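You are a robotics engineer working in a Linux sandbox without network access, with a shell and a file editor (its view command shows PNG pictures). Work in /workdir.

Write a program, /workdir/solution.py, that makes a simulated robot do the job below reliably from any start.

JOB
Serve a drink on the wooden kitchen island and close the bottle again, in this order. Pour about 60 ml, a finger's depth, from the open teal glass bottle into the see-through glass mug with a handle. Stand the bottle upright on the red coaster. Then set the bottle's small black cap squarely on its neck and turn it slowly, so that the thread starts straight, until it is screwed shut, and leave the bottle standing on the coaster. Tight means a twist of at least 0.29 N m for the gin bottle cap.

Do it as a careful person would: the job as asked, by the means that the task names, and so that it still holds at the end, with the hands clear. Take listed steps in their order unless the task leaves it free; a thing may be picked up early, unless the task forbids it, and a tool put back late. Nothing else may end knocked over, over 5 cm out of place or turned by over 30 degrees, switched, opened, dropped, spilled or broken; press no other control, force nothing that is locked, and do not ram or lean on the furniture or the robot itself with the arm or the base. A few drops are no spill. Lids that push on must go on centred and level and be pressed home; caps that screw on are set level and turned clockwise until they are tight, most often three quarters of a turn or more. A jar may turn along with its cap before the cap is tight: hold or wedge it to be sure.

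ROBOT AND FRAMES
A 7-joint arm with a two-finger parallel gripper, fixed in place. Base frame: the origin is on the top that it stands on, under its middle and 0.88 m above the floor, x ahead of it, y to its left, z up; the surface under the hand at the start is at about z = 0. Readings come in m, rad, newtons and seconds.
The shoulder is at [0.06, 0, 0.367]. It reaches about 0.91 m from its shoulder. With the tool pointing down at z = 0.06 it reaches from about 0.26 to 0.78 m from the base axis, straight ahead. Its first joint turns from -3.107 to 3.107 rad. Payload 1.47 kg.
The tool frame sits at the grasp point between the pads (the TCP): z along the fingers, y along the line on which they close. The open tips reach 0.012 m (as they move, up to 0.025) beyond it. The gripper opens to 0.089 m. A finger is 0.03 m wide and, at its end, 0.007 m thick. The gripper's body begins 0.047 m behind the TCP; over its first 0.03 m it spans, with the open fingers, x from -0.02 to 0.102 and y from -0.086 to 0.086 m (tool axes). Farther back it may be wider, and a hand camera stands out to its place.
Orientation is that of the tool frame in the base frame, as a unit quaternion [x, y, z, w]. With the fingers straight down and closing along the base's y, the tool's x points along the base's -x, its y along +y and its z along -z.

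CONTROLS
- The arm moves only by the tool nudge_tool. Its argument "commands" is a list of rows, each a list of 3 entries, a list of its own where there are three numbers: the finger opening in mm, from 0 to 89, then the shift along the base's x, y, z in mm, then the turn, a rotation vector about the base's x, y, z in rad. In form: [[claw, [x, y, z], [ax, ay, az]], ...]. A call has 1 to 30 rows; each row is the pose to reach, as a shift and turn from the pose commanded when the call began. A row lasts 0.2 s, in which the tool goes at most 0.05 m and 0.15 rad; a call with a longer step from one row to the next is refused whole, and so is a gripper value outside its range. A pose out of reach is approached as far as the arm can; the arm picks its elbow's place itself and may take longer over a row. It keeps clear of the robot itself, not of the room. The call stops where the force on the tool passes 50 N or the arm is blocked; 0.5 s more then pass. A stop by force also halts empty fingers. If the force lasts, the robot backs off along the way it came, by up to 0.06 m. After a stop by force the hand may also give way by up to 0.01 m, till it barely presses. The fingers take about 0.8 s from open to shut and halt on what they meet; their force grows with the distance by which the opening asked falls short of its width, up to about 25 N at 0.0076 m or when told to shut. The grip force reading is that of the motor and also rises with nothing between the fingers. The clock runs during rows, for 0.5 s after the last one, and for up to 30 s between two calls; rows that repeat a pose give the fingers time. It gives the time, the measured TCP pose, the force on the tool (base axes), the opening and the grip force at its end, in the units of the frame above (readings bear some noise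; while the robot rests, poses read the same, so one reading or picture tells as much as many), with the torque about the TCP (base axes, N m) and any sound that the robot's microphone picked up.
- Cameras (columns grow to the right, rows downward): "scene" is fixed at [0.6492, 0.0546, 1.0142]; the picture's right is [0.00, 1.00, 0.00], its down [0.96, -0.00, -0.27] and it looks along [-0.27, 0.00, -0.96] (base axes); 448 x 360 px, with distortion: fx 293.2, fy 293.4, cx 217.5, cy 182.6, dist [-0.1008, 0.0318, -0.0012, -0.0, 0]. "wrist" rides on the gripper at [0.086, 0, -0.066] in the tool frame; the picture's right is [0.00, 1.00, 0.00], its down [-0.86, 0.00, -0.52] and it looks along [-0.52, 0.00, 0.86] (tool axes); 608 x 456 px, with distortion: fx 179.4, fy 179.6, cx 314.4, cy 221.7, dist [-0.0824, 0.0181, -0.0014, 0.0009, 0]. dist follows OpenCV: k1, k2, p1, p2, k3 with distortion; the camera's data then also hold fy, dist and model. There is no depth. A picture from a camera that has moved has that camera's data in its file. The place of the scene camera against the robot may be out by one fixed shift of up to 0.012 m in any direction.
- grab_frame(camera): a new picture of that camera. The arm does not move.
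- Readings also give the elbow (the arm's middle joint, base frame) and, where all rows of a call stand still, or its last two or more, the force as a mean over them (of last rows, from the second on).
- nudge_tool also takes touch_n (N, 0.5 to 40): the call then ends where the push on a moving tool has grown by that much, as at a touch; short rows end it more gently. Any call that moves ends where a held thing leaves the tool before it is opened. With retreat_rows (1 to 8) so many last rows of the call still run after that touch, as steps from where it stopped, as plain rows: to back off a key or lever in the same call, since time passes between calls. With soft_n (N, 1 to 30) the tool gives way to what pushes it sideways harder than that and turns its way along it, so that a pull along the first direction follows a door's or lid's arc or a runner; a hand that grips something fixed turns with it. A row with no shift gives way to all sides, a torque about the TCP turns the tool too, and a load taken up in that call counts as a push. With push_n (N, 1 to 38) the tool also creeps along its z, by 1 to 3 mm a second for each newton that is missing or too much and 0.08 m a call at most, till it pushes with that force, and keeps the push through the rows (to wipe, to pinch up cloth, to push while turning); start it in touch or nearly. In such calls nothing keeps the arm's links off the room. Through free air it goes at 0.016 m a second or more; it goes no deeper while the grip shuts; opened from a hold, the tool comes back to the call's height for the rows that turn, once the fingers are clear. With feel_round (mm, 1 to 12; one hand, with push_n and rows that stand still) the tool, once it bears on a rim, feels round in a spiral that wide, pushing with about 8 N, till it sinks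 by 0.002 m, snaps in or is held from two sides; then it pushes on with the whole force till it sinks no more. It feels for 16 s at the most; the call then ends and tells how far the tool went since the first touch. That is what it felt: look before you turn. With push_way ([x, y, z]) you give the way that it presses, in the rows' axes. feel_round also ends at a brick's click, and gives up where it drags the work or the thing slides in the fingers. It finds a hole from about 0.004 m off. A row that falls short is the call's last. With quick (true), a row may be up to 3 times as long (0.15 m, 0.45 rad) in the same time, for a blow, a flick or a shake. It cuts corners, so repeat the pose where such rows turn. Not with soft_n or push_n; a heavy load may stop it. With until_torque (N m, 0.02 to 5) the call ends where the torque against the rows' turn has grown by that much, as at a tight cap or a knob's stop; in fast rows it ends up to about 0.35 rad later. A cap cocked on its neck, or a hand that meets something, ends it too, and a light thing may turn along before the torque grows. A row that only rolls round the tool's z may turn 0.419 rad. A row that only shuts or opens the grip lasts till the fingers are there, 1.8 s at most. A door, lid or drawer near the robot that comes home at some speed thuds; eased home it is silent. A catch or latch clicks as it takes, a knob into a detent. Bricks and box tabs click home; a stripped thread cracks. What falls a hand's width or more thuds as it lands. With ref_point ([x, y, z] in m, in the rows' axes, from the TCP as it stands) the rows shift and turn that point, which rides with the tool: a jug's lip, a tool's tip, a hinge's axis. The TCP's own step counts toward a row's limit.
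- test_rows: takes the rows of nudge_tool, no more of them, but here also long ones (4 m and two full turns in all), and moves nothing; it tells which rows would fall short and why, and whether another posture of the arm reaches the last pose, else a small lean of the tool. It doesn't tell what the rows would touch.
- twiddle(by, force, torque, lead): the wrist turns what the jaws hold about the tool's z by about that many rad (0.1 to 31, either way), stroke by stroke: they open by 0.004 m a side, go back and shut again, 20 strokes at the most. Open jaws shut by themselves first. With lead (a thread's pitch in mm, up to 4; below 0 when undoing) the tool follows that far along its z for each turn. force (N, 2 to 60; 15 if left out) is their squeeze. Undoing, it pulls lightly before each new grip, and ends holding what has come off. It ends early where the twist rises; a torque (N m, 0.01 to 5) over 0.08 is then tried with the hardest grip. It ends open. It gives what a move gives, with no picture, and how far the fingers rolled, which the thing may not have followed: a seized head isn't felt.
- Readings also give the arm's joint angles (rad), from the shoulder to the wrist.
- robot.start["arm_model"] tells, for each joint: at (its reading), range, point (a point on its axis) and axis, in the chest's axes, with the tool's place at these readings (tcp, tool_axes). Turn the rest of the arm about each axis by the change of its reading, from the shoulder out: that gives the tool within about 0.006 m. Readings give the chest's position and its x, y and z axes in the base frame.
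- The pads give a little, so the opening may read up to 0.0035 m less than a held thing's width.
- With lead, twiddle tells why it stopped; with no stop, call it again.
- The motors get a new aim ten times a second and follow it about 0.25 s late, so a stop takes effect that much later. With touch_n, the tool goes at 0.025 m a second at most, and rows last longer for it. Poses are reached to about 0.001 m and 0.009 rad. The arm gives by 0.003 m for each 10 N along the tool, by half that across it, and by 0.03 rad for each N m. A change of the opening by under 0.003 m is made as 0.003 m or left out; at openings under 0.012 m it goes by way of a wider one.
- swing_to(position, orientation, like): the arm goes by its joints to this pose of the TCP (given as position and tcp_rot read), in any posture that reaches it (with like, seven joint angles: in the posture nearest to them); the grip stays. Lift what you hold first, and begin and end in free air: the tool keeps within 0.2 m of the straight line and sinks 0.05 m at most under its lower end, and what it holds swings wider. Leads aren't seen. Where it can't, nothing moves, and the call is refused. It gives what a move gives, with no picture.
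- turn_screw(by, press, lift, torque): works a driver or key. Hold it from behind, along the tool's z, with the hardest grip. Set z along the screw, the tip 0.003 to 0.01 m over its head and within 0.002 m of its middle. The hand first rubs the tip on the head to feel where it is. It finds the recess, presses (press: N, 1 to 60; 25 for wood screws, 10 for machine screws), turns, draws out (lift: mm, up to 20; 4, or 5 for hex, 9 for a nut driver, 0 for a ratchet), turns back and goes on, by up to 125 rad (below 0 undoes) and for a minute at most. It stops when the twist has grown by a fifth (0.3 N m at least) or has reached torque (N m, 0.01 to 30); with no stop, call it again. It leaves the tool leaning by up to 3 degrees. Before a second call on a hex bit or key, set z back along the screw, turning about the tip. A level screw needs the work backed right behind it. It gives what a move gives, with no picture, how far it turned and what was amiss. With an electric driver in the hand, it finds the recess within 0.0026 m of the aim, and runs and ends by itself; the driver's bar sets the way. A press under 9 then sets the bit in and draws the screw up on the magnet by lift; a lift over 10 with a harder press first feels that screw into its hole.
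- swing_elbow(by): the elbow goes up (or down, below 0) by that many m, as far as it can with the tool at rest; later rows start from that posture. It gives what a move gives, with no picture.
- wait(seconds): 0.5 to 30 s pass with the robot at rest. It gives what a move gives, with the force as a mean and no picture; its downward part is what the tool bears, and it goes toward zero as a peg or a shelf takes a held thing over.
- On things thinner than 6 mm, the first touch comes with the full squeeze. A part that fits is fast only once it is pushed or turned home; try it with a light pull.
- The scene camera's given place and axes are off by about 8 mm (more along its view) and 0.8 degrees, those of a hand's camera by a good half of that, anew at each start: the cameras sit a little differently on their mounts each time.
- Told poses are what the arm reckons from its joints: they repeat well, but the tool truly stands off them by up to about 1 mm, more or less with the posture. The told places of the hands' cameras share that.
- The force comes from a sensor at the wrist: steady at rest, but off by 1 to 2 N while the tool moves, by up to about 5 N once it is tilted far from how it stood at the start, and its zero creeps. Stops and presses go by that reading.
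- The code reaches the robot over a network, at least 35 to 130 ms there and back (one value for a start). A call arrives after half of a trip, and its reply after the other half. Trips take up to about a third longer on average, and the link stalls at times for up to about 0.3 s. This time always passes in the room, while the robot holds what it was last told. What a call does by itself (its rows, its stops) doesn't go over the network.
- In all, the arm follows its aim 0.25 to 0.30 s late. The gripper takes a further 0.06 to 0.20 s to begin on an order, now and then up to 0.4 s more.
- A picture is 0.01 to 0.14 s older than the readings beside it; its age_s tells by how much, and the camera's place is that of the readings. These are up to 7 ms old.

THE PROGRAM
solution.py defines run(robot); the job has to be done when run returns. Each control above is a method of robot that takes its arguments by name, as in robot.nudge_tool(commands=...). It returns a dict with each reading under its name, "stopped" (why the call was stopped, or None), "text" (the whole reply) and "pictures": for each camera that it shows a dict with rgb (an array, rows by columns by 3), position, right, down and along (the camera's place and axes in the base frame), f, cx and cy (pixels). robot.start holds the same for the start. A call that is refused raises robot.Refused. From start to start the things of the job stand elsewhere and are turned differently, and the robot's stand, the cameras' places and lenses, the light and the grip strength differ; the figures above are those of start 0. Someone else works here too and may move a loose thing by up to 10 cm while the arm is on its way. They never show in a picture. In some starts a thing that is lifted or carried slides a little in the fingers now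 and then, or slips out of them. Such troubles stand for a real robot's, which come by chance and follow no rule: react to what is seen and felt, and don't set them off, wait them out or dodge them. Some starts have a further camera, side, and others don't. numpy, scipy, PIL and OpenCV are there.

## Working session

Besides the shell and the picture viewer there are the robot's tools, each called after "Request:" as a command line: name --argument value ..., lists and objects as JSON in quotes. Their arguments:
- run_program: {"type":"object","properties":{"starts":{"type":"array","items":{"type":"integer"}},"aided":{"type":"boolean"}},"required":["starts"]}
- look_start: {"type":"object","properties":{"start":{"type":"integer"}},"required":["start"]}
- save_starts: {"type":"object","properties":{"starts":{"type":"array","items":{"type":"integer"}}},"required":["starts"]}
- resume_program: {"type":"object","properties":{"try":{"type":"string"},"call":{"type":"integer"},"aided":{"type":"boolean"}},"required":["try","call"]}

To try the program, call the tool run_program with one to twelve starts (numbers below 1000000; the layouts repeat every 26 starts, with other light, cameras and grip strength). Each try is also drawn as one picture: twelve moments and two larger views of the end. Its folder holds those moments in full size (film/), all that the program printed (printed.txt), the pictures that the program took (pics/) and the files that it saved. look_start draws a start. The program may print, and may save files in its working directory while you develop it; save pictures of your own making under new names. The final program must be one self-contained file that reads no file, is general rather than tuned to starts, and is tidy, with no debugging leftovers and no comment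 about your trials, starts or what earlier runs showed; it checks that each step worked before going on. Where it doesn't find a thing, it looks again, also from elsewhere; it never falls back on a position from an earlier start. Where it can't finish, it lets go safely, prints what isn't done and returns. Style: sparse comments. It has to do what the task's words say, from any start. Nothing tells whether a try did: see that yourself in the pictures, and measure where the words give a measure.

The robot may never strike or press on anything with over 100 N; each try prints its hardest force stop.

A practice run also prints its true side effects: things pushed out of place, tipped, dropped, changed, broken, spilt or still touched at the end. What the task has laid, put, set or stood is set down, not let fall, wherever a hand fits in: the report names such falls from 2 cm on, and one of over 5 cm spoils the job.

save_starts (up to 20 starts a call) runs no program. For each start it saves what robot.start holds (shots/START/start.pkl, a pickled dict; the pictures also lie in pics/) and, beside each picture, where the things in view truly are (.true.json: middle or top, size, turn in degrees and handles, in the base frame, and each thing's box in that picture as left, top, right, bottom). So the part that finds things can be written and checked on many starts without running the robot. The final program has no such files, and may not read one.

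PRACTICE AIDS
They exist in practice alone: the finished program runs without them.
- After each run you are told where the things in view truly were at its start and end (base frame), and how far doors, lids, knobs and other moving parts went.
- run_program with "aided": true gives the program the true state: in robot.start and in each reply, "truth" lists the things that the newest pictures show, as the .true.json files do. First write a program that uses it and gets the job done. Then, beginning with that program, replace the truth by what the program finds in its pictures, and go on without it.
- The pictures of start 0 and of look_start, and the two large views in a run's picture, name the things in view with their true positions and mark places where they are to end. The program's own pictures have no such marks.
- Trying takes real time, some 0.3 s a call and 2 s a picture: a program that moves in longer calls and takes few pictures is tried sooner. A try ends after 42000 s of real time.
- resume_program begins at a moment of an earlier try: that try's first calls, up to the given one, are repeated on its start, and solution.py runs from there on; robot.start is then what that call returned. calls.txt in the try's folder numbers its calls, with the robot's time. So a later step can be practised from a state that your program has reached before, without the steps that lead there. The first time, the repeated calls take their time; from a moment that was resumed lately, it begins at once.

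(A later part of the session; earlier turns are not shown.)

```bash
cd /workdir && cat src/f_job.py src/z_log.py
```

```text
GRASP_Z, CARRY_Z, HIGH_Z, CAP_CARRY_Z = 0.118, 0.27, 0.36, 0.31
DRINK_N = 0.57
TIGHT_NM, PRESS_N = 0.3, 37
SURVEY_SCORE = {"coaster": 0.45, "bottle": 0.3, "cap": 0.3, "mug": 0.35}
STEPS = ("pour the drink", "stand the bottle on the coaster", "set the cap on", "screw the cap shut")
POUR, STAND, CAP_ON, SCREW = STEPS


class Job:
    def __init__(self, robot):
        self.arm = Arm(robot)
        self.eyes = Eyes(self.arm)
        self.room = None
        self.place = {}
        self.done = set()
        self.poured = 0.0
        self.holding = None
        self.ring = self.first_ring = self.weight = None

    def work(self):
        self.survey()
        if STAND not in self.done:
            self.take_bottle()
            if POUR not in self.done:
                self.pour()
            self.stand_bottle()
        if CAP_ON not in self.done:
            self.set_cap(*self.take_cap())
        self.screw_cap()
        self.tighten()

    # Planning

    def posts(self, *names):
        sizes = {"bottle": [(0.045, 0.19), (0.02, 0.255)], "mug": [(0.04, 0.1), (0.06, 0.085)]}
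        return [(self.place[name], *size) for name in names for size in sizes[name]]

    def choose(self, options, posts=(), with_bottle=False):
        """Of (cost, choice, poses) options, the choice whose poses suit the arm best."""
        best = (np.inf, None)
        for cost, choice, poses in sorted(options, key=lambda option: option[0]):
            extra = 0
            for pose in poses:
                joints = self.arm.posture(*pose) if cost + extra < best[0] else None
                gap = -1 if joints is None else self.room.clearance(*self.arm.balls(joints, with_bottle), posts)
                if gap < -0.01:
                    break
                strain = max(0, abs(joints[6]) - 2.8) + abs(joints[2]) + max(0, 1.2 - joints[3]) / 2
                extra = max(extra, 3 * strain + 40 * max(0, 0.04 - gap))
            else:
                best = min(best, (cost + extra, choice), key=lambda pair: pair[0])
        if best[1] is None:
            raise Failed("there is no free way for the arm")
        return best[1]

    def side_way(self, spot):
        """The yaw from which to hold a bottle standing at spot, and how far to draw back from it."""
        options = []
        for yaw in np.arange(-2.6, 0.05, 0.1) + self.room.yaw:
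            for back in (0.17, 0.12, 0.075):
                poses = [(at(spot, z) - by * level(yaw), sideways(yaw))
                         for by, z in ((0, GRASP_Z), (back, GRASP_Z), (back, HIGH_Z))]
                options.append((0.5 * abs(yaw - self.room.yaw + 1.3) + 15 * (0.17 - back), (yaw, back), poses))
        return self.choose(options, self.posts("mug"))

    def rise(self):
        position = self.arm.position
        if position[2] < HIGH_Z - 0.02:
            reach = np.hypot(position[0] - 0.06, position[1])
            self.arm.follow([(at(position, HIGH_Z) - max(0, reach - 0.7) * level(bearing(position)), self.arm.axes)])

    # Finding things

    def locate(self, score, views, near, reach, z=0.0, step=0.006, avoid=()):
        """The spot on the island's free strip where a shape fits best, and its mean score in the views."""
        def fit(spots, gap):
            feet = self.room.point(*spots.T, z)
            free = (spots[:, 1] > 0) & (spots[:, 1] < 0.32)
            for spot in avoid:
                free &= np.linalg.norm(feet[:, :2] - spot, axis=1) > 0.06
            return np.where(free, sum(score(view, feet, gap) for view in views) / len(views), -1)

        centre = near[:2] @ self.room.along[:2], self.room.inset(near)
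        spot, value = search(fit, centre, reach, step, step / 6)
        return self.room.point(*spot)[:2], value

    def survey(self):
        """Looks along the island from its side, from more and more places till all is found."""
        self.rise()
        self.room = self.room or self.eyes.island()
        names = [name for name, step in (("coaster", STAND), ("bottle", None), ("cap", CAP_ON), ("mug", None))
                 if step not in self.done]
        views = []
        for ahead, inset in ((0.4, -0.08), (0.62, -0.08), (0.5, 0.02), (0.72, 0.0)):
            poses = [(self.room.point(ahead, inset, 0.4), leaning(self.room.yaw + turn, 0.9))
                     for turn in (-1.1, -0.9, -0.7, -0.5, -0.3)]
            self.arm.swing(*self.choose([(0.3 * k, pose, [pose]) for k, pose in enumerate(poses)]))
            views.append(self.eyes.wrist())
            if len(views) > 1:
                missing = self.find_all(names, views[-3:])
                if not missing:
                    return
        self.room = None
        raise Failed(f"the {missing} is not to be seen")

    def find_all(self, names, views):
        """Finds the things in the wrist views and the scene; tells the first that is missing."""
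        scene, found = self.eyes.scene(), {}
        for name in names:
            spot, value = self.locate(SCORES[name], views if name == "coaster" else views + [scene],
                                      self.room.point(0.55, 0.16), (0.42, 0.16), step=0.007,
                                      avoid=found.values() if name == "mug" else ())
            if value < SURVEY_SCORE[name]:
                return name
            found[name] = spot
            if name == "coaster":
                seen, value = self.locate(coaster_score, [scene], spot, 0.04)
                if value > 0.6:
                    self.eyes.scene_shift += at(spot - seen, 0)
                    scene = scene.placed(scene.position + at(spot - seen, 0), scene.axes)
        self.place.update(found)

    def refind(self, name, views, least, z=0.0, needed=True):
        """Looks for a thing near where it was; tells how far it has gone."""
        was = self.place[name]
        spot, value = self.locate(SCORES[name], views, was, 0.13, z, 0.005)
        if value > least:
            self.place[name] = spot
        elif needed:
            raise Failed(f"the {name} is not where it was")
        return np.linalg.norm(self.place[name] - was)

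    def bottle_z(self):
        on_coaster = np.linalg.norm(self.place["bottle"] - self.place["coaster"]) < 0.045
        return COASTER_Z if on_coaster else 0.0

    def check_standing(self, within):
        if np.linalg.norm(self.place["bottle"] - self.place["coaster"]) > within:
            self.done.discard(STAND)
            raise Failed("the bottle is off the middle of the coaster")

    # The bottle

    def take_bottle(self):
        arm, eyes = self.arm, self.eyes
        for _ in range(4):
            yaw, back = self.side_way(self.place["bottle"])
            axes, way, z = sideways(yaw), level(yaw), self.bottle_z()
            self.rise()
            arm.swing(at(self.place["bottle"], HIGH_Z) - back * way, axes)
            scene = [eyes.scene()]
            if max(self.refind(name, scene, 0.6, needed=False) for name in ("bottle", "mug")) > 0.03:
                continue
            arm.move(at(self.place["bottle"], GRASP_Z) - back * way, axes)
            if self.refind("bottle", [eyes.wrist()], 0.25, z) > 0.03:
                continue
            arm.settle(at(self.place["bottle"], GRASP_Z + z) - 0.08 * way, axes, 0.002)
            if self.refind("bottle", [eyes.wrist()], 0.25, z) < 0.012:
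                break
        else:
            raise Failed("the bottle does not stay in its place")
        grasp = at(self.place["bottle"], GRASP_Z + z)
        arm.settle(grasp - 0.055 * way, axes)
        arm.feel(grasp, axes, 4, 0.008)
        if np.linalg.norm(arm.position - grasp) > 0.006:
            raise Failed("the fingers did not get round the bottle")
        arm.grip(0)
        if not 0.076 < arm.width < 0.086:
            raise Failed("the bottle was not grasped")
        self.holding, empty = "bottle", arm.force[2]
        self.ring = self.first_ring = eyes.held_ring(np.array([RING_Z - GRASP_Z, 0, 0]))
        arm.move(grasp + 0.02 * UP, axes, pace=0.005)
        self.weight = empty - arm.force[2]
        self.check_hold(0.008)

    def check_hold(self, slide=np.inf):
        """Sees how the bottle sits in the fingers now."""
        if self.arm.width < 0.076:
            raise Failed("the bottle slipped out")
        self.ring = self.eyes.held_ring(self.ring)
        if self.first_ring[0] - self.ring[0] > slide:
            raise Failed("the bottle slid in the fingers")

    def carry(self, position, yaw, roll):
        """Takes the bottle to another pose, turning it about the point that suits the arm."""
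        axes, options = self.arm.axes, []
        yaw0 = yaw + (np.arctan2(axes[1, 2], axes[0, 2]) - yaw + np.pi) % (2 * np.pi) - np.pi
        for lever in (0.0, 0.1, 0.2, 0.3):
            start = np.r_[self.arm.position - lever * level(yaw0), yaw0, np.arctan2(axes[2, 1], axes[2, 0])]
            poses = [(step[:3] + lever * level(step[3]), sideways(*step[3:]))
                     for step in np.linspace(start, np.r_[position - lever * level(yaw), yaw, roll], 7)[1:]]
            options.append((lever, poses, poses[:-1]))
        self.arm.travel(self.choose(options, with_bottle=True), pace=0.025, turn=0.1)

    def upright_pose(self, foot, yaw):
        """The tool pose that stands the bottle upright on foot, as it sits in the fingers now."""
        pitch = np.arctan2(self.ring[2] - self.first_ring[2], self.ring[0])
        axes = sideways(yaw) @ rot([0, pitch, 0])
        return foot + RING_Z * UP - axes @ self.ring, axes

    def set_down(self, spot, z, yaw, back):
        arm = self.arm
        if arm.position[2] > 0.2:
            position, axes = self.upright_pose(at(spot, z + 0.04), yaw)
            arm.travel([(at(position, CARRY_Z), axes), (position, axes)], pace=0.02)
            self.check_hold()
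            arm.move(*self.upright_pose(at(spot, z + 0.03), yaw), pace=0.01)
        position, axes = self.upright_pose(at(spot, z - 0.015), yaw)
        if not arm.feel(position, axes, 5):
            raise Failed("nothing was felt under the bottle")
        self.place["bottle"] = spot
        self.draw_back(back)

    def draw_back(self, by):
        arm = self.arm
        arm.grip(89)
        self.holding = None
        start, way = arm.position, arm.axes[:, 2] * [1, 1, 0]
        arm.move(start - 0.06 * way, pace=0.012)
        arm.move(start - by * way)

    def stand_bottle(self):
        for _ in range(4):
            yaw, back = self.side_way(self.place["coaster"])
            self.carry(at(self.place["coaster"], CARRY_Z) - min(back, 0.1) * level(yaw), yaw, 0)
            if self.refind("coaster", [self.eyes.scene()], 0.55) < 0.03:
                break
        self.check_hold()
        self.set_down(self.place["coaster"], COASTER_Z, yaw, back)
        self.refind("bottle", [self.eyes.wrist()], 0.25, COASTER_Z)
        self.check_standing(0.012)
        self.done.add(STAND)

    # Pouring

    def pour_pose(self, yaw, tilt):
        axes = sideways(yaw, tilt)
        lip = self.ring + [NECK_TOP - RING_Z, -NECK_RADIUS, 0]
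        position = at(self.place["mug"], 0.112) - 0.018 * level(yaw + np.pi / 2) - axes @ lip
        position[2] = max(position[2], 0.125 + 0.1 * max(0, 1.3 - tilt))
        return position, axes

    def watch_pose(self):
        """A pose on the way to the mug from which the wrist camera sees it beside the bottle."""
        options = []
        for turn in np.arange(-3.0, -1.5, 0.1):
            for back in (0.1, 0.05):
                yaw = self.room.yaw + turn
                position = at(self.place["mug"], 0.24) - 0.1 * level(yaw + np.pi / 2) - back * level(yaw)
                options.append((abs(turn + 2.6) + 6 * (0.1 - back), (position, yaw), [(position, sideways(yaw, 0.9))]))
        return self.choose(options, with_bottle=True)

    def pour_way(self):
        options = [(abs(turn + 2.6), yaw, [self.pour_pose(yaw, tilt) for tilt in (1.3, 1.8, 0.9)])
                   for turn in np.arange(-3.6, -1.9, 0.1) for yaw in [turn + self.room.yaw]]
        return self.choose(options, with_bottle=True)

    def pour(self):
        arm, eyes = self.arm, self.eyes
        for _ in range(4):
            arm.move(at(arm.position, CARRY_Z), pace=0.02)
            self.carry(*self.watch_pose(), 0.9)
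            if self.refind("mug", [eyes.wrist(), eyes.scene()], 0.33) > 0.03:
                continue
            self.check_hold(0.028)
            yaw = self.pour_way()
            self.carry(at(self.pour_pose(yaw, 0.9)[0], 0.24), yaw, 0.9)
            arm.move(*self.pour_pose(yaw, 0.9), pace=0.015)
            if self.refind("mug", [eyes.wrist(), eyes.scene()], 0.42, needed=False) < 0.02:
                break
        else:
            raise Failed("the mug does not stay in its place")
        self.check_hold(0.032)
        try:
            self.meter(yaw)
        finally:
            tilt = np.arctan2(arm.axes[2, 1], arm.axes[2, 0])
            arm.follow([self.pour_pose(yaw, back) for back in np.arange(tilt - 0.1, 0.85, -0.1)], turn=0.12)
        arm.move(at(arm.position, CARRY_Z), pace=0.02)

    def meter(self, yaw):
        """Tips the bottle step by step. Only weights taken at rest compare, so the flow bridges the moves."""
        arm, flow = self.arm, 0.0
        tilt = np.clip(1.45 - 0.12 * (self.weight - 7), 0.9, 1.45)
        arm.travel([self.pour_pose(yaw, step) for step in np.linspace(0.9, tilt, 4)], pace=0.02, turn=0.07)
        self.check_hold(0.035)
        earlier, before = self.poured, arm.weigh(1.0)
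        last = before[0]
        while self.poured + 1.3 * flow < DRINK_N:
            now = arm.weigh()
            rate = (before[1] - now[1]) / (now[0] - before[0])
            self.poured += before[1] - now[1] + (flow + rate) / 2 * (before[0] - last)
            flow, last, before = rate, now[0], now
            if self.poured - earlier < 0.1 and flow < 0.012:
                self.poured = earlier
            if flow < 0.035 and self.poured < DRINK_N - 0.05:
                tilt += 0.035
                if tilt > 2.3:
                    raise Failed("the bottle has run dry")
                arm.move(*self.pour_pose(yaw, tilt))
                before = arm.weigh()
            elif flow < 0.035:
                break
        self.done.add(POUR)

    # The cap

    def cap_way(self, spot):
        options = []
        for lean in (0.0, 0.2, 0.35, 0.5, 0.65, 0.8):
            for aside in np.arange(-1.75, 1.8, 0.25):
                axes = leaning(bearing(spot) + aside, lean)
                poses = [(at(spot, z), axes) for z in (0.03, 0.12, 0.21, CAP_CARRY_Z)]
                options.append((2 * lean + 0.3 * abs(aside), (bearing(spot) + aside, lean), poses))
        return self.choose(options, self.posts("mug", "bottle"))

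    def take_cap(self):
        """Tells where the cap's foot is in the tool frame, and the lean at which the tool holds it level."""
        arm, eyes = self.arm, self.eyes
        for _ in range(4):
            self.rise()
            self.refind("cap", [eyes.scene()], 0.55, needed=False)
            yaw, lean = self.cap_way(self.place["cap"])
            axes = leaning(yaw, lean)
            arm.swing(at(self.place["cap"], HIGH_Z) - 0.06 * level(bearing(self.place["cap"])), axes)
            arm.move(at(self.place["cap"], CAP_CARRY_Z), axes)
            if self.refind("cap", [eyes.wrist()], 0.42) > 0.02:
                continue
            arm.move(at(self.place["cap"], 0.09), axes, pace=0.03)
            if self.refind("cap", [eyes.wrist()], 0.35) < 0.02:
                break
        else:
            raise Failed("the cap does not stay in its place")
        arm.settle(at(self.place["cap"], 0.055), axes, 0.0015)
        if arm.feel(at(self.place["cap"], 0.026 + 0.008 * lean), axes, 4):
            raise Failed("the fingers did not get round the cap")
        self.place["cap"] = self.locate(cap_score, [eyes.wrist()], self.place["cap"], 0.012, step=0.002)[0]
        foot = axes.T @ (at(self.place["cap"], 0) - arm.position) * [1, 0, 1]
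        arm.grip(0)
        self.holding = "cap"
        self.cap_pose = arm.position, axes
        self.check_cap()
        arm.move(arm.position + 0.02 * UP, axes, pace=0.005)
        arm.move(at(arm.position, CAP_CARRY_Z), axes, pace=0.03)
        self.check_cap()
        return foot, lean

    def check_cap(self):
        if not 0.031 < self.arm.width < 0.038:
            raise Failed("the cap is not between the fingers")

    def find_neck(self, foot, axes):
        arm, ahead = self.arm, axes[:, 0] * [1, 1, 0] / np.hypot(*axes[:2, 0])
        for _ in range(4):
            position = at(self.place["bottle"], COASTER_Z + NECK_TOP + 0.015) - axes @ foot - 0.035 * ahead
            arm.move(at(position, CAP_CARRY_Z), axes, pace=0.03)
            arm.settle(position, axes, 0.002)
            self.check_cap()
            view = [self.eyes.wrist()]
            if self.refind("bottle", view, 0.3, COASTER_Z) < 0.012:
                self.check_standing(0.025)
                return self.locate(neck_score, view, self.place["bottle"], 0.005, COASTER_Z, 0.001)[0]
        raise Failed("the bottle does not stay in its place")

    def set_cap(self, foot, lean):
        """Lowers the level cap on the neck; where it meets the rim, lifts it and tries beside that spot."""
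        arm, axes = self.arm, leaning(bearing(self.place["bottle"]), lean)
        aim = at(self.find_neck(foot, axes), COASTER_Z + NECK_TOP) - axes @ foot
        guesses = grid(aim, 0.004, 0.00015)
        odds = (1 + np.sum((guesses - aim[:2]) ** 2, axis=1) / 0.002 ** 2) ** -4
        arm.move(aim + 0.008 * UP, axes, pace=0.015)
        for _ in range(40):
            arm.move(at(guesses[odds.argmax()], aim[2] + 0.004), axes)
            if not arm.feel(arm.position - 0.012 * UP, axes, 2, 0.002):
                break
            odds *= 1 - 0.9 * np.exp(-(np.linalg.norm(guesses - arm.position[:2], axis=1) / 0.0006) ** 4)
            arm.move(arm.position + 0.004 * UP, axes)
        else:
            raise Failed("the cap did not go over the neck")
        touched = arm.feel(at(arm.position, aim[2] - 0.026), axes, 3, 0.002)
        if not touched or aim[2] - arm.position[2] < 0.012:
            raise Failed("the cap does not sit on the neck")
        self.place["bottle"] = (arm.position + arm.axes @ foot)[:2]
        arm.grip(55)
        self.holding = None
        self.done.add(CAP_ON)
        arm.move(arm.position + 0.04 * UP, axes, pace=0.015)

    def over_bottle(self, z, spin):
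        """Points the tool straight down at the cap, with the last joint at this angle."""
        arm, spot = self.arm, self.place["bottle"]
        arm.spin_to(spin)
        axes = leaning(np.arctan2(arm.axes[1, 0], arm.axes[0, 0]), 0)
        arm.settle(at(spot, z), axes)
        return axes

    def screw_cap(self):
        arm, felt = self.arm, self.place["bottle"]
        pose = at(felt, 0.3), leaning(bearing(felt), 0)
        arm.swing(*pose) if arm.position[2] > HIGH_Z else arm.move(*pose)
        if self.refind("bottle", [self.eyes.wrist()], 0.25, COASTER_Z) < 0.006:
            self.place["bottle"] = felt
        axes = self.over_bottle(0.285, -2.7)
        arm.settle(at(self.place["bottle"], 0.257), axes)
        arm.grip(0)
        if not 0.031 < arm.width < 0.038:
            self.done.discard(CAP_ON)
            raise Failed("the cap is not on the neck")
        arm.nudge([((0, 0, 0), (0, 0, 0))] * 6, push_n=5)
        for rate, count in ((0.05, 28), (0.1, 20), (0.1, 16)):
            if arm.nudge([((0, 0, 0), (0, 0, -rate * k)) for k in range(1, count + 1)], push_n=5, until_torque=0.2):
                break
        arm.grip(89)

    def tighten(self):
        """Presses the palm on the cap, so that the bottle cannot spin, and turns."""
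        arm, spot = self.arm, self.place["bottle"]
        axes = self.over_bottle(0.22, -1.5)
        arm.weigh()
        zero = arm.torque[2]
        if not arm.feel(at(spot, 0.195), axes, 3, 0.002):
            raise Failed("the cap was not felt")
        out = level(bearing(spot))
        shifted, tipped = np.zeros(3), np.zeros(3)
        for _ in range(5):
            depth = np.clip((PRESS_N - arm.force[2]) / 1600, -0.009, 0.009)
            shift = at(spot - arm.position[:2], -depth) - 0.25 * depth * out
            tip = np.cross(arm.axes[:, 2], -UP) + 0.9 * depth * np.cross(UP, out)
            arm.nudge([(shift * k / 3, tip * k / 3) for k in (1, 2, 3)])
            shifted, tipped = shifted + shift, tipped + tip
        tight = 0
        while tight < 4 and arm.joints[6] < 2.5:
            if arm.nudge([((0, 0, 0), rot(tipped) @ -UP * 0.05 * k) for k in (1, 2, 3)]):
                break
            tight += arm.torque[2] - zero > TIGHT_NM
        arm.nudge([(-shifted * k / 6, -tipped * k / 6) for k in range(1, 7)])
        arm.move(at(arm.position, 0.3), pace=0.02)
        if tight < 4:
            raise Failed("the cap did not come tight")
        self.done.add(SCREW)
        self.over_bottle(0.34, 0.0)
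        self.refind("bottle", [self.eyes.wrist(), self.eyes.scene()], 0.25, COASTER_Z, needed=False)
        self.check_standing(0.025)

    def let_go(self):
        """Puts back what the hand holds and takes the hand clear."""
        arm = self.arm
        if self.holding == "bottle" and arm.width > 0.07:
            spot = self.place["bottle"]
            yaw, back = self.side_way(spot)
            if np.linalg.norm(arm.position[:2] - spot) > 0.02:
                arm.move(at(arm.position, CARRY_Z), pace=0.02)
                self.carry(at(spot, CARRY_Z), yaw, 0)
            self.set_down(spot, self.bottle_z(), np.arctan2(arm.axes[1, 2], arm.axes[0, 2]), back)
        elif self.holding == "cap" and arm.width > 0.02 and arm.position[2] > 0.04:
            position, axes = self.cap_pose
            arm.travel([(at(arm.position, CAP_CARRY_Z), arm.axes), (at(position, CAP_CARRY_Z), axes),
                        (position + 0.025 * UP, axes)], pace=0.025)
            arm.feel(position - 0.004 * UP, axes, 3)
        elif arm.axes[2, 2] > -0.4 and np.linalg.norm(arm.position[:2] - self.place["bottle"]) < 0.075:
            self.draw_back(0.075)
        arm.grip(89)
        self.holding = None
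        self.rise()


def run(robot):
    job = Job(robot)
    for _ in range(8):
        try:
            job.work()
            return
        except (Failed, robot.Refused) as trouble:
            print("Trouble:", trouble)
        try:
            job.let_go()
        except (Failed, robot.Refused) as trouble:
            print("Trouble in letting go:", trouble)
    print("Not done:", "; ".join(step for step in STEPS if step not in job.done))


import pickle as _pk, sys as _sys, time as _time
class _Stop(Exception): pass
class _Logged:
    def __init__(s,robot):
        s.r=robot; s.start=robot.start; s.Refused=robot.Refused; s.T={}; s.meta=[]; s.last=robot.start; s.n=0; s.shown={}
        s.take(robot.start)
    def take(s,r):
        t=r.get('truth') or []
        if isinstance(t,dict): t=t.get('things',[])
        for a in t: s.T[a['name']]=a
    def __getattr__(s,name):
        def call(**kw):
            s.n+=1; r=getattr(s.r,name)(**kw); s.take(r)
            if name=='grab_frame':
                f=_sys._getframe(1); st=[]
                while f and len(st)<6: st.append(f.f_code.co_name); f=f.f_back
                if not s.meta: print('grab keys',list(r))
                s.meta.append(dict(n=s.n,cam=kw['camera'],stack=st,reading={k:s.last[k] for k in ('position','tcp_rot','gripper_width','time_s')},truth={k:s.T[k] for k in s.T if k in ('gin bottle','glass mug','coaster','gin bottle cap')}))
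                _pk.dump(s.meta,open('meta.pkl','wb'))
                if 'position' in r and np.linalg.norm(np.subtract(r['position'],s.last['position']))>0.00015: print('   drift',np.subtract(r['position'],s.last['position']))
                return r
            if 'position' not in r: return r
            s.last=r; out=''
            for k,n in (('gin bottle','B'),('glass mug','M'),('coaster','C'),('gin bottle cap','K')):
                if k in s.T:
                    a=s.T[k]; v=(tuple(a['centre']),a.get('yaw'),a.get('tilt'))
                    if s.shown.get(k)!=v:
                        s.shown[k]=v; out+=' %s%s y%s t%s'%(n,list(v[0]),v[1],v[2])
                        c=Rotation.from_quat(r['tcp_rot']).as_matrix().T@(np.array(v[0])-r['position'])
                        if np.linalg.norm(c)<0.06: out+=' in%s'%np.round(c*1000).astype(int).tolist()
            print(' #%d'%s.n,name[:5],r['time_s'],r['position'],'F',r.get('mean force',r['wrist_force']),'T',r['wrist_torque'],'w',r['gripper_width'],'g',r['grasp_force'],'q',np.round(r['joint angles'],2).tolist(),out,(r['stopped'] or '')[:70])
            return r
        return call
def _wrap(name):
    f=getattr(Job,name)
    def g(s,*a,**k):
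        print('==',name)
        if name==_STOP_AT: raise _Stop()
        if name=='meter' and _SKIP: s.done.add(POUR); return
        try: return f(s,*a,**k)
        finally:
            if name=='meter': print('  poured',s.poured,'weight',s.weight)
    setattr(Job,name,g)
for _n in 'survey take_bottle pour meter stand_bottle take_cap set_cap screw_cap tighten let_go'.split(): _wrap(_n)
_loc=Job.locate
def _locate(s,score,views,near,reach,z=0.0,step=0.006,avoid=()):
    t=_time.process_time(); spot,v=_loc(s,score,views,near,reach,z,step,avoid)
    n=score.__name__[:-6]; T=s.arm.robot.T.get(dict(bottle='gin bottle',neck='gin bottle',mug='glass mug',coaster='coaster',cap='gin bottle cap')[n]); e=''
    if T: e='err %s'%np.round((spot-T['centre'][:2]+(0.015*level(np.radians(T['yaw']))[:2] if n=='mug' else 0))*1000,1)
    print('  >',_sys._getframe(2).f_code.co_name,n,np.round(spot,4),'%.2f'%v,np.round([score(w,at(spot,z)[None],0.001)[0] for w in views],2),e,'%.1fs'%(_time.process_time()-t),'fit %.2f'%s.eyes.finger_fit,np.round(s.eyes.wrist_shift*1000,1))
    return spot,v
Job.locate=_locate
_hr=Eyes.held_ring
def _held(s,e):
    r=_hr(s,e); print('  > ring',np.round(r*1000,1)); return r
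Eyes.held_ring=_held
_run=run
def run(robot):
    import traceback
    try: _run(_Logged(robot))
    except _Stop: pass
    except Exception: traceback.print_exc(file=_sys.stdout)
    print('\n'*2500)
```

```bash
cd /workdir && ls runs | tail -20; grep -v '^$' runs/019_start43/printed.txt | awk '/== take_cap/{f=1} f' | cut -c1-260 | head -70
```

```text
018_start2
018_start20
018_start23
018_start4
018_start5
018_start7
018_start8
018_start9
019_start12
019_start30
019_start32
019_start36
019_start39
019_start41
019_start42
019_start43
019_start45
019_start46
019_start47
019_start49
== take_cap
 #44 nudge 56.5 [0.465, 0.1308, 0.3602] F [-0.4, 0.3, 0.3] T [0.05, -0.03, 0.05] w 0.0888 g 0.0 q [0.83, 0.8, -0.18, 1.33, -0.76, 2.33, 2.4]  
  > take_cap cap [0.7209 0.0279] 0.72 [0.72] err [ 0.9 -2.1] 0.0s fit 0.48 [-4.1 -6.9  6.2]
 #46 swing 60.3 [0.661, 0.0255, 0.3596] F [0.1, -0.1, -0.1] T [0.03, 0.01, 0.0] w 0.0888 g 0.1 q [0.02, 0.45, 0.03, 1.34, -0.01, 1.35, 0.01]  
 #47 nudge 62.2 [0.7207, 0.0278, 0.3115] F [0.0, -0.1, 0.3] T [0.03, 0.0, 0.0] w 0.0888 g 0.1 q [0.03, 0.73, 0.03, 1.05, -0.02, 1.37, 0.0]  
  > take_cap cap [0.7197 0.0301] 0.65 [0.65] err [-0.3  0.1] 0.0s fit 0.48 [-4.1 -6.9  6.2]
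 #49 nudge 65.0 [0.7195, 0.03, 0.089] F [-0.5, 0.1, -0.3] T [0.0, -0.06, 0.0] w 0.0888 g 0.2 q [0.03, 0.96, 0.02, 1.3, -0.02, 0.89, 0.01]  
  > take_cap cap [0.7207 0.0301] 0.62 [0.62] err [0.7 0.1] 0.0s fit 0.48 [-4.1 -6.9  6.2]
 #51 nudge 66.3 [0.7203, 0.0303, 0.0548] F [-0.5, 0.1, -0.5] T [0.02, -0.05, 0.0] w 0.0888 g 0.1 q [0.04, 1.03, 0.02, 1.28, -0.03, 0.83, 0.01]  
 #52 nudge 69.4 [0.7218, 0.0301, 0.0259] F [0.2, 0.0, 0.1] T [0.0, 0.04, -0.01] w 0.0888 g 0.1 q [0.04, 1.1, 0.02, 1.23, -0.02, 0.81, 0.02]  
  > g cap [0.7199 0.0304] 0.55 [0.6] err [-0.1  0.4] 0.0s fit 0.48 [-4.1 -6.9  6.2]
 #54 nudge 71.9 [0.721, 0.0304, 0.0261] F [-0.01, 0.09, 0.5] T [0.02, -0.03, 0.0] w 0.034 g 27.7 q [0.04, 1.1, 0.02, 1.24, -0.02, 0.81, 0.02]  K[0.72, 0.03, 0.013] y0.0 t0 in[-1, 0, 13] 
 #55 nudge 73.6 [0.7215, 0.0304, 0.0461] F [-0.6, 0.1, 0.0] T [0.0, -0.09, 0.0] w 0.034 g 27.5 q [0.04, 1.05, 0.02, 1.25, -0.02, 0.83, 0.02]  K[0.72, 0.03, 0.032] y0.0 t0 in[-2, 0, 14] 
 #56 nudge 75.1 [0.7203, 0.03, 0.1666] F [-0.2, 0.0, -0.1] T [0.02, -0.02, 0.0] w 0.0 g 13.8 q [0.02, 0.84, 0.03, 1.28, -0.01, 1.03, 0.0]  K[0.738, 0.035, 0.012] y-19.0 t0 stopped in row 5: the held thing left the tool; the commanded pose is 
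Trouble: the arm fell short of a move
== let_go
 #57 nudge 77.0 [0.7201, 0.0301, 0.1666] F [-0.07, -0.01, 0.16] T [0.05, -0.04, 0.01] w 0.0884 g 0.0 q [0.02, 0.83, 0.03, 1.28, -0.01, 1.03, 0.0]  
 #58 nudge 78.7 [0.7195, 0.0301, 0.3601] F [0.3, 0.5, 0.2] T [-0.04, 0.04, 0.0] w 0.0884 g 0.0 q [0.03, 0.76, 0.03, 0.85, -0.01, 1.53, 0.0]  
== survey
 #59 swing 82.2 [0.3996, 0.2316, 0.4007] F [-0.2, 0.1, 0.7] T [0.08, 0.02, 0.0] w 0.0884 g 0.0 q [0.82, 0.04, 0.21, 1.94, -0.74, 1.7, 2.24]  
 #61 swing 84.8 [0.6192, 0.233, 0.3999] F [-0.4, 0.2, 0.3] T [0.02, -0.03, 0.04] w 0.0888 g 0.1 q [0.7, 0.55, 0.01, 1.28, -0.87, 1.59, 1.93]  
  > survey bottle [ 0.4086 -0.0318] 0.53 [0.5  0.46 0.62] err [-0.4 -3.8] 0.4s fit 0.48 [-4.1 -6.9  6.2]
  > survey cap [0.739 0.034] 0.81 [0.89 0.81 0.73] err [ 1. -1.] 0.2s fit 0.48 [-4.1 -6.9  6.2]
  > survey mug [0.2647 0.0399] 0.74 [0.84 0.5  0.88] err [1.9 0.1] 0.3s fit 0.48 [-4.1 -6.9  6.2]
== take_cap
  > take_cap cap [0.7398 0.0332] 0.73 [0.73] err [ 1.8 -1.8] 0.0s fit 0.48 [-4.1 -6.9  6.2]
 #65 swing 89.5 [0.6793, 0.0311, 0.36] F [0.0, 0.0, 0.0] T [0.03, 0.01, 0.0] w 0.0888 g 0.1 q [0.02, 0.34, 0.03, 1.56, -0.01, 1.04, 0.0]  
 #66 nudge 91.4 [0.7398, 0.0327, 0.3109] F [0.1, -0.3, 0.2] T [0.07, 0.03, 0.01] w 0.0888 g 0.1 q [0.03, 0.6, 0.03, 1.31, -0.02, 1.03, 0.0]  
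  > take_cap cap [0.7386 0.0354] 0.64 [0.64] err [0.6 0.4] 0.0s fit 0.48 [-4.1 -6.9  6.2]
 #68 nudge 94.8 [0.7389, 0.0349, 0.0888] F [0.1, -0.2, -0.1] T [0.05, 0.03, 0.0] w 0.0884 g 0.0 q [0.04, 0.9, 0.01, 1.48, -0.02, 0.56, 0.02]  
  > take_cap cap [0.7386 0.0354] 0.61 [0.61] err [0.6 0.4] 0.0s fit 0.48 [-4.1 -6.9  6.2]
 #70 nudge 96.8 [0.7394, 0.036, 0.0556] F [-0.3, 0.1, 0.4] T [0.01, -0.04, 0.0] w 0.0888 g 0.0 q [0.04, 0.97, 0.02, 1.44, -0.03, 0.52, 0.02]  
 #71 nudge 99.9 [0.7379, 0.0351, 0.0269] F [0.0, -0.2, 0.4] T [0.04, 0.02, 0.0] w 0.0884 g 0.1 q [0.04, 1.04, 0.02, 1.42, -0.03, 0.48, 0.02]  
  > g cap [0.7378 0.0359] 0.54 [0.59] err [-0.2  0.9] 0.0s fit 0.48 [-4.1 -6.9  6.2]
 #73 nudge 102.0 [0.7381, 0.0351, 0.0274] F [0.17, 0.04, 0.76] T [0.02, 0.01, 0.0] w 0.034 g 27.9 q [0.04, 1.04, 0.02, 1.42, -0.03, 0.48, 0.02]  
 #74 nudge 103.6 [0.7379, 0.035, 0.0474] F [0.2, -0.3, 0.0] T [0.06, 0.03, 0.0] w 0.034 g 27.9 q [0.04, 0.99, 0.02, 1.44, -0.02, 0.52, 0.02]  K[0.738, 0.035, 0.032] y-19.0 t0 in[-3, 0, 15] 
 #75 nudge 105.6 [0.7386, 0.0349, 0.257] F [-0.4, -0.4, 0.8] T [0.06, -0.04, 0.01] w 0.0 g 21.6 q [0.04, 0.63, 0.02, 1.41, -0.02, 0.89, 0.01]  K[0.733, 0.048, 0.012] y-19.0 t0 stopped in row 8: the held thing left the tool; the commanded pose is 
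Trouble: the arm fell short of a move
== let_go
 #76 nudge 107.5 [0.7383, 0.0351, 0.257] F [-0.22, -0.18, 0.02] T [0.04, 0.0, 0.02] w 0.0888 g 0.1 q [0.04, 0.64, 0.02, 1.41, -0.03, 0.9, 0.02]  
 #77 nudge 108.8 [0.7383, 0.0354, 0.3596] F [-0.1, -0.7, -0.2] T [0.11, -0.01, 0.03] w 0.0884 g 0.1 q [0.04, 0.58, 0.02, 1.2, -0.02, 1.16, 0.01]  
== survey
 #78 swing 112.2 [0.4002, 0.232, 0.3999] F [0.4, -0.4, 0.1] T [0.06, 0.04, -0.04] w 0.0884 g 0.1 q [0.84, 0.05, 0.19, 1.94, -0.74, 1.71, 2.25]  
 #80 swing 114.8 [0.6191, 0.2322, 0.3992] F [-0.1, -0.3, 0.8] T [0.13, 0.04, 0.02] w 0.0888 g 0.1 q [0.68, 0.55, 0.05, 1.29, -0.89, 1.59, 1.94]  
  > survey bottle [ 0.4086 -0.0318] 0.54 [0.54 0.45 0.63] err [-0.4 -3.8] 0.4s fit 0.48 [-4.1 -6.9  6.2]
  > survey cap [0.7331 0.0469] 0.80 [0.89 0.8  0.71] err [ 0.1 -1.1] 0.2s fit 0.48 [-4.1 -6.9  6.2]
  > survey mug [0.2636 0.0399] 0.72 [0.82 0.49 0.86] err [0.7 0.1] 0.2s fit 0.48 [-4.1 -6.9  6.2]
== take_cap
  > take_cap cap [0.7351 0.0461] 0.73 [0.73] err [ 2.1 -1.9] 0.0s fit 0.48 [-4.1 -6.9  6.2]
 #84 swing 119.3 [0.6749, 0.0423, 0.3596] F [0.0, 0.1, 0.0] T [0.0, 0.0, 0.0] w 0.0888 g 0.0 q [0.05, 0.33, 0.02, 1.58, -0.01, 1.04, 0.01]  
 #85 nudge 120.7 [0.7346, 0.0462, 0.3105] F [-0.1, 0.3, 1.0] T [-0.01, 0.02, -0.01] w 0.0888 g 0.2 q [0.05, 0.57, 0.02, 1.36, -0.01, 1.0, 0.0]  
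  > take_cap cap [0.7339 0.0481] 0.62 [0.62] err [0.9 0.1] 0.0s fit 0.48 [-4.1 -6.9  6.2]
 #87 nudge 123.3 [0.735, 0.0479, 0.09] F [-0.1, -0.2, 0.0] T [0.06, -0.02, 0.02] w 0.0888 g 0.1 q [0.06, 0.89, 0.01, 1.48, -0.02, 0.57, 0.02]  
  > take_cap cap [0.7339 0.0489] 0.63 [0.63] err [0.9 0.9] 0.0s fit 0.48 [-4.1 -6.9  6.2]
 #89 nudge 124.4 [0.735, 0.0493, 0.0576] F [0.3, 0.0, 1.6] T [-0.02, 0.05, 0.0] w 0.0888 g 0.3 q [0.06, 0.96, 0.02, 1.47, -0.02, 0.51, 0.01]  
 #90 nudge 126.1 [0.7327, 0.0483, 0.0525] F [0.3, 0.0, 0.3] T [0.02, 0.07, 0.01] w 0.0888 g 0.1 q [0.06, 0.97, 0.01, 1.47, -0.02, 0.51, 0.02]  
 #91 nudge 127.2 [0.734, 0.0488, 0.0547] F [0.1, -0.5, 0.2] T [0.07, 0.03, 0.03] w 0.0888 g 0.1 q [0.07, 0.96, 0.01, 1.47, -0.03, 0.5, 0.02]  
 #92 nudge 129.3 [0.7341, 0.0493, 0.0278] F [0.0, 0.1, 0.4] T [0.01, 0.03, 0.0] w 0.0888 g 0.0 q [0.06, 1.03, 0.01, 1.44, -0.02, 0.47, 0.01]  
  > g cap [0.7336 0.0486] 0.54 [0.59] err [0.6 0.6] 0.0s fit 0.48 [-4.1 -6.9  6.2]
 #94 nudge 131.4 [0.734, 0.0493, 0.0279] F [-0.1, -0.2, 0.34] T [0.03, 0.0, 0.0] w 0.034 g 28.1 q [0.06, 1.02, 0.01, 1.44, -0.02, 0.47, 0.01]  K[0.733, 0.049, 0.012] y-20.0 t0 in[-4, 0, 15] 
 #95 nudge 132.9 [0.7338, 0.0494, 0.0477] F [-0.8, -0.3, 0.2] T [0.08, -0.1, 0.01] w 0.034 g 28.2 q [0.06, 0.98, 0.01, 1.46, -0.02, 0.51, 0.02]  K[0.733, 0.049, 0.033] y-21.0 t2 in[-4, 0, 14] 
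 #96 nudge 135.4 [0.7334, 0.049, 0.3098] F [0.0, 0.3, 0.1] T [-0.03, 0.0, -0.02] w 0.034 g 28.0 q [0.06, 0.58, 0.02, 1.34, -0.01, 1.02, 0.01]  K[0.732, 0.049, 0.295] y-21.0 t2 in[-4, 0, 14] 
== set_cap
 #97 nudge 136.8 [0.6189, 0.0238, 0.3102] F [-0.1, 0.2, -0.1] T [-0.01, 0.0, 0.01] w 0.0 g 20.3 q [0.04, 0.17, 0.01, 1.95, -0.01, 0.82, 0.03]  K[0.732, 0.022, 0.021] y-168.0 t177 stopped in row 5: the held thing left the tool; the commanded pose is 
Trouble: the arm fell short of a move
== let_go
 #98 nudge 138.7 [0.6188, 0.0234, 0.3101] F [-0.09, -0.32, 0.1] T [0.06, 0.0, 0.02] w 0.0888 g 0.1 q [0.04, 0.17, 0.01, 1.95, -0.01, 0.82, 0.03]  K[0.751, 0.024, 0.012] y-157.0 t180 
 #99 nudge 139.8 [0.6183, 0.0237, 0.3605] F [-0.3, -0.2, 0.0] T [0.06, -0.04, 0.02] w 0.0888 g 0.1 q [0.04, 0.12, 0.01, 1.86, -0.0, 0.96, 0.03]  
== survey
 #100 swing 143.3 [0.3995, 0.2322, 0.4005] F [-0.4, -0.1, 0.8] T [0.09, 0.0, 0.04] w 0.0888 g 0.1 q [0.66, 0.04, 0.38, 1.94, -0.74, 1.71, 2.25]  
```

```bash
cd /workdir && grep -v '^$' runs/019_start47/printed.txt | awk '/== take_cap/{f=1} f' | cut -c1-260 | head -30;  echo; grep -v '^$' runs/019_start32/printed.txt | awk '/== take_cap/{f=1} f' | cut -c1-260 | head -24
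```

```text
== take_cap
 #42 nudge 54.4 [0.5105, 0.1264, 0.3596] F [-0.2, 0.3, 0.0] T [0.0, 0.01, 0.03] w 0.0887 g 0.2 q [0.81, 0.56, -0.03, 1.74, -1.12, 2.0, 2.4]  
  > take_cap cap [0.7667 0.0242] 0.71 [0.71] err [-3.3 -5.8] 0.0s fit 0.57 [-0.2 -1.  -0.3]
 #44 swing 57.7 [0.7071, 0.0218, 0.3602] F [-0.1, 0.0, -0.5] T [-0.04, -0.01, -0.01] w 0.0887 g 0.1 q [0.06, 0.45, -0.01, 1.4, -0.05, 1.1, 0.29]  
 #45 nudge 58.8 [0.7665, 0.0243, 0.3094] F [0.2, -0.1, -0.4] T [0.0, 0.04, 0.0] w 0.0887 g 0.0 q [0.05, 0.73, -0.01, 1.11, -0.04, 1.12, 0.28]  
  > take_cap cap [0.7697 0.0292] 0.64 [0.64] err [-0.3 -0.8] 0.0s fit 0.57 [-0.2 -1.  -0.3]
 #47 nudge 61.4 [0.7698, 0.0295, 0.0905] F [-0.1, 0.2, -0.3] T [-0.04, -0.02, -0.01] w 0.0887 g 0.0 q [0.07, 1.01, -0.02, 1.25, -0.06, 0.69, 0.32]  
  > take_cap cap [0.7705 0.0304] 0.52 [0.52] err [0.5 0.4] 0.0s fit 0.57 [-0.2 -1.  -0.3]
 #49 nudge 63.1 [0.7714, 0.0302, 0.0565] F [-0.1, 0.2, -0.1] T [-0.04, 0.0, -0.01] w 0.0887 g 0.0 q [0.07, 1.09, -0.03, 1.22, -0.06, 0.64, 0.32]  
 #50 nudge 64.7 [0.7692, 0.0307, 0.0531] F [-0.2, 0.1, -0.2] T [0.0, -0.02, 0.0] w 0.0887 g 0.1 q [0.07, 1.09, -0.03, 1.23, -0.06, 0.63, 0.32]  
 #51 nudge 65.5 [0.77, 0.0306, 0.0551] F [-0.2, 0.1, -0.3] T [-0.03, -0.04, 0.0] w 0.0887 g 0.1 q [0.06, 1.09, -0.02, 1.22, -0.05, 0.65, 0.31]  
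 #52 nudge 67.5 [0.7707, 0.03, 0.0279] F [-0.2, 0.2, -0.3] T [-0.04, -0.01, 0.0] w 0.0887 g 0.2 q [0.07, 1.15, -0.03, 1.18, -0.06, 0.61, 0.32]  
  > g cap [0.7696 0.0304] 0.46 [0.52] err [-0.4  0.4] 0.0s fit 0.57 [-0.2 -1.  -0.3]
 #54 nudge 69.4 [0.7709, 0.0297, 0.0275] F [0.02, 0.1, -0.09] T [-0.01, 0.0, 0.0] w 0.0344 g 27.7 q [0.07, 1.16, -0.03, 1.18, -0.06, 0.61, 0.32]  K[0.77, 0.029, 0.012] y0.0 t0 in[-4, 1, 15] 
 #55 nudge 71.0 [0.771, 0.0304, 0.0473] F [0.1, 0.3, -0.2] T [-0.05, 0.04, 0.0] w 0.0344 g 27.5 q [0.07, 1.11, -0.02, 1.21, -0.05, 0.63, 0.31]  K[0.77, 0.03, 0.032] y0.0 t0 in[-4, 1, 15] 
 #56 nudge 72.8 [0.7709, 0.0301, 0.2255] F [-0.2, 0.4, -0.1] T [-0.08, 0.01, 0.0] w 0.0 g 22.4 q [0.07, 0.8, -0.02, 1.22, -0.05, 0.92, 0.3]  K[0.832, -0.094, 0.017] y165.0 t90 stopped in row 7: the held thing left the tool; the commanded pose is 
Trouble: the arm fell short of a move
== let_go
 #57 nudge 74.6 [0.7711, 0.0302, 0.2258] F [-0.15, 0.13, -0.08] T [-0.03, -0.02, -0.01] w 0.0884 g 0.0 q [0.07, 0.8, -0.02, 1.23, -0.05, 0.92, 0.3]  K[0.965, -0.128, 0.017] y158.0 t90 
 #58 nudge 76.2 [0.7589, 0.0301, 0.3599] F [0.4, 0.1, 0.0] T [-0.02, 0.07, -0.01] w 0.0887 g 0.1 q [0.08, 0.69, -0.02, 1.02, -0.04, 1.23, 0.28]  
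== survey
 #59 swing 79.1 [0.3995, 0.2318, 0.4004] F [-0.3, 0.4, 0.0] T [-0.05, -0.03, 0.02] w 0.0887 g 0.1 q [0.83, 0.04, 0.2, 1.94, -0.74, 1.7, 2.25]  
 #61 swing 80.9 [0.6198, 0.2319, 0.4003] F [-0.4, 0.4, 0.0] T [-0.04, -0.03, 0.03] w 0.0887 g 0.0 q [0.67, 0.55, 0.06, 1.28, -0.89, 1.61, 1.94]  
  > survey bottle [ 0.5413 -0.0514] 0.64 [0.63 0.61 0.67] err [ 0.3 -6.4] 0.4s fit 0.57 [-0.2 -1.  -0.3]
  > survey cap [ 0.9647 -0.1368] 0.59 [0.63 0.68 0.47] err [-0.3 -8.8] 0.2s fit 0.57 [-0.2 -1.  -0.3]
  > survey mug [ 0.2403 -0.008 ] 0.75 [0.77 0.63 0.84] err [-0.8 -4.1] 0.2s fit 0.57 [-0.2 -1.  -0.3]
== take_cap
  > take_cap cap [ 0.9625 -0.131 ] 0.58 [0.58] err [-2.5 -3. ] 0.0s fit 0.57 [-0.2 -1.  -0.3]
Trouble: there is no free way for the arm
== let_go

== take_cap
 #43 nudge 58.6 [0.441, 0.2311, 0.3606] F [0.0, 0.2, 3.5] T [0.54, 0.08, 0.0] w 0.0888 g 0.0 q [1.05, 0.69, -0.04, 1.52, -0.96, 2.19, 2.4]  
  > take_cap cap [0.7213 0.0332] 0.77 [0.77] err [1.3 3.2] 0.0s fit 0.62 [ 3.5 -3.5 -4.5]
 #45 swing 62.3 [0.6618, 0.03, 0.3603] F [-0.1, 0.0, 0.2] T [-0.01, 0.0, 0.0] w 0.0888 g 0.1 q [0.03, 0.45, 0.03, 1.34, -0.02, 1.35, 0.01]  
 #46 nudge 63.5 [0.721, 0.0338, 0.309] F [-0.1, 0.0, -0.5] T [-0.01, 0.0, 0.0] w 0.0888 g 0.1 q [0.04, 0.73, 0.02, 1.04, -0.01, 1.37, 0.01]  
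  > take_cap cap [0.7193 0.0324] 0.72 [0.72] err [-0.7  2.4] 0.0s fit 0.62 [ 3.5 -3.5 -4.5]
 #48 nudge 66.2 [0.7187, 0.0319, 0.0905] F [-0.1, 0.2, -0.2] T [-0.02, 0.0, -0.01] w 0.0888 g 0.1 q [0.04, 0.95, 0.02, 1.31, -0.02, 0.88, 0.0]  
  > take_cap cap [0.7201 0.0304] 0.62 [0.62] err [0.1 0.4] 0.0s fit 0.62 [ 3.5 -3.5 -4.5]
 #50 nudge 67.3 [0.723, 0.0303, 0.0586] F [0.4, 0.2, 1.3] T [-0.01, 0.01, -0.02] w 0.0888 g 0.3 q [0.03, 1.03, 0.02, 1.26, -0.02, 0.85, 0.0]  
 #51 nudge 68.3 [0.7181, 0.0299, 0.0516] F [0.0, 0.0, 0.2] T [-0.02, 0.0, 0.0] w 0.0888 g 0.0 q [0.04, 1.03, 0.01, 1.28, -0.02, 0.83, 0.01]  
 #52 nudge 69.1 [0.7194, 0.0309, 0.0551] F [-0.2, -0.2, 0.2] T [0.03, -0.01, 0.0] w 0.0888 g 0.1 q [0.03, 1.02, 0.02, 1.28, -0.02, 0.83, 0.0]  
 #53 nudge 71.4 [0.7202, 0.0302, 0.026] F [-0.2, 0.2, 0.3] T [-0.03, -0.02, 0.0] w 0.0888 g 0.1 q [0.04, 1.1, 0.01, 1.24, -0.02, 0.81, 0.01]  
  > g cap [0.72   0.0304] 0.55 [0.6] err [0.  0.4] 0.0s fit 0.62 [ 3.5 -3.5 -4.5]
 #55 nudge 73.6 [0.7201, 0.0302, 0.0261] F [-0.17, 0.07, 0.28] T [-0.01, -0.02, 0.0] w 0.0341 g 27.4 q [0.04, 1.1, 0.01, 1.24, -0.02, 0.81, 0.01]  
 #56 nudge 75.3 [0.7211, 0.0311, 0.0463] F [0.1, -0.2, 0.0] T [0.02, 0.03, 0.0] w 0.0341 g 27.5 q [0.04, 1.05, 0.02, 1.26, -0.02, 0.83, 0.0]  K[0.721, 0.031, 0.032] y0.0 t0 in[0, 0, 14] 
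 #57 nudge 78.0 [0.7212, 0.0307, 0.3111] F [0.0, -0.3, -0.1] T [0.03, 0.01, 0.0] w 0.0139 g 1.7 q [0.04, 0.73, 0.02, 1.04, -0.01, 1.37, 0.01]  K[0.685, 0.015, 0.021] y-102.0 t106 stopped in row 9: the held thing left the tool; the commanded pose is 
Trouble: the arm fell short of a move
== let_go
 #58 nudge 80.3 [0.7211, 0.0309, 0.3114] F [0.01, -0.14, 0.05] T [0.01, 0.02, -0.01] w 0.0888 g 0.1 q [0.04, 0.73, 0.02, 1.04, -0.01, 1.37, 0.01]  K[0.655, 0.008, 0.012] y-131.0 t180 
 #59 nudge 81.3 [0.7213, 0.0309, 0.3598] F [-0.1, 0.0, -0.1] T [0.0, -0.02, -0.01] w 0.0888 g 0.0 q [0.04, 0.76, 0.02, 0.84, -0.01, 1.53, 0.0]  
== survey
 #60 swing 84.7 [0.4002, 0.2316, 0.4004] F [-0.8, -0.1, 2.1] T [0.23, 0.04, 0.09] w 0.0888 g 0.1 q [0.81, 0.04, 0.22, 1.94, -0.74, 1.7, 2.24]  
 #62 swing 86.6 [0.6203, 0.2317, 0.3998] F [-0.9, -0.1, 2.3] T [0.25, 0.05, 0.11] w 0.0888 g 0.0 q [0.7, 0.55, 0.01, 1.28, -0.87, 1.59, 1.93]  
  > survey bottle [0.4713 0.0679] 0.60 [0.49 0.59 0.71] err [2.3 1.9] 0.4s fit 0.62 [ 3.5 -3.5 -4.5]
```

```bash
cd /workdir && grep -c "left the tool" runs/*/printed.txt | grep -v ':0'; ls runs | wc -l; cat data.py; ls runs/019_start32 runs/019_start32/pics | head -70
```

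```text
runs/013_start3/printed.txt:1
runs/018_start12/printed.txt:1
runs/019_start32/printed.txt:3
runs/019_start43/printed.txt:5
runs/019_start46/printed.txt:1
runs/019_start47/printed.txt:1
41
import pickle,glob,json,cv2,numpy as np,os
def pics(run):
    """list of dicts: meta + picture data"""
    meta=pickle.load(open(run+'/meta.pkl','rb'))
    fs=sorted(f for f in glob.glob(run+'/pics/*.png') if not os.path.basename(f).startswith('000_'))
    assert len(fs)==len(meta),(run,len(fs),len(meta))
    for m,f in zip(meta,fs):
        assert f.endswith(m['cam']+'.png'),f
        m['file']=f
    return meta
def data(f):
    j=json.load(open(f[:-4]+'.json')); j['rgb']=np.ascontiguousarray(cv2.imread(f)[...,::-1]); return j
def sheet(ims,cols,out='view/m.png',labels=None):
    h=max(i.shape[0] for i in ims); w=max(i.shape[1] for i in ims)
    S=np.zeros((h*((len(ims)+cols-1)//cols),w*cols,3),np.uint8)
    for k,i in enumerate(ims):
        i=i.copy()
        if labels: cv2.putText(i,str(labels[k]),(3,13),0,0.45,(255,255,0),1)
        S[k//cols*h:k//cols*h+i.shape[0],k%cols*w:k%cols*w+i.shape[1]]=i
    cv2.imwrite(out,S[...,::-1])
runs/019_start32:
calls.txt
film
film.png
meta.pkl
pics
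printed.txt
solution.py

runs/019_start32/pics:
000_scene.json
000_scene.png
000_side.json
000_side.png
000_wrist.json
000_wrist.png
001_wrist.json
001_wrist.png
002_scene.json
002_scene.png
005_wrist.json
005_wrist.png
007_wrist.json
007_wrist.png
008_scene.json
008_scene.png
010_scene.json
010_scene.png
012_wrist.json
012_wrist.png
014_wrist.json
014_wrist.png
021_wrist.json
021_wrist.png
023_wrist.json
023_wrist.png
028_wrist.json
028_wrist.png
029_scene.json
029_scene.png
030_wrist.json
030_wrist.png
033_wrist.json
033_wrist.png
034_scene.json
034_scene.png
035_wrist.json
035_wrist.png
039_scene.json
039_scene.png
040_wrist.json
040_wrist.png
042_wrist.json
042_wrist.png
049_wrist.json
049_wrist.png
052_scene.json
052_scene.png
055_wrist.json
055_wrist.png
058_wrist.json
058_wrist.png
064_wrist.json
064_wrist.png
073_wrist.json
073_wrist.png
075_wrist.json
075_wrist.png
076_scene.json
076_scene.png
```

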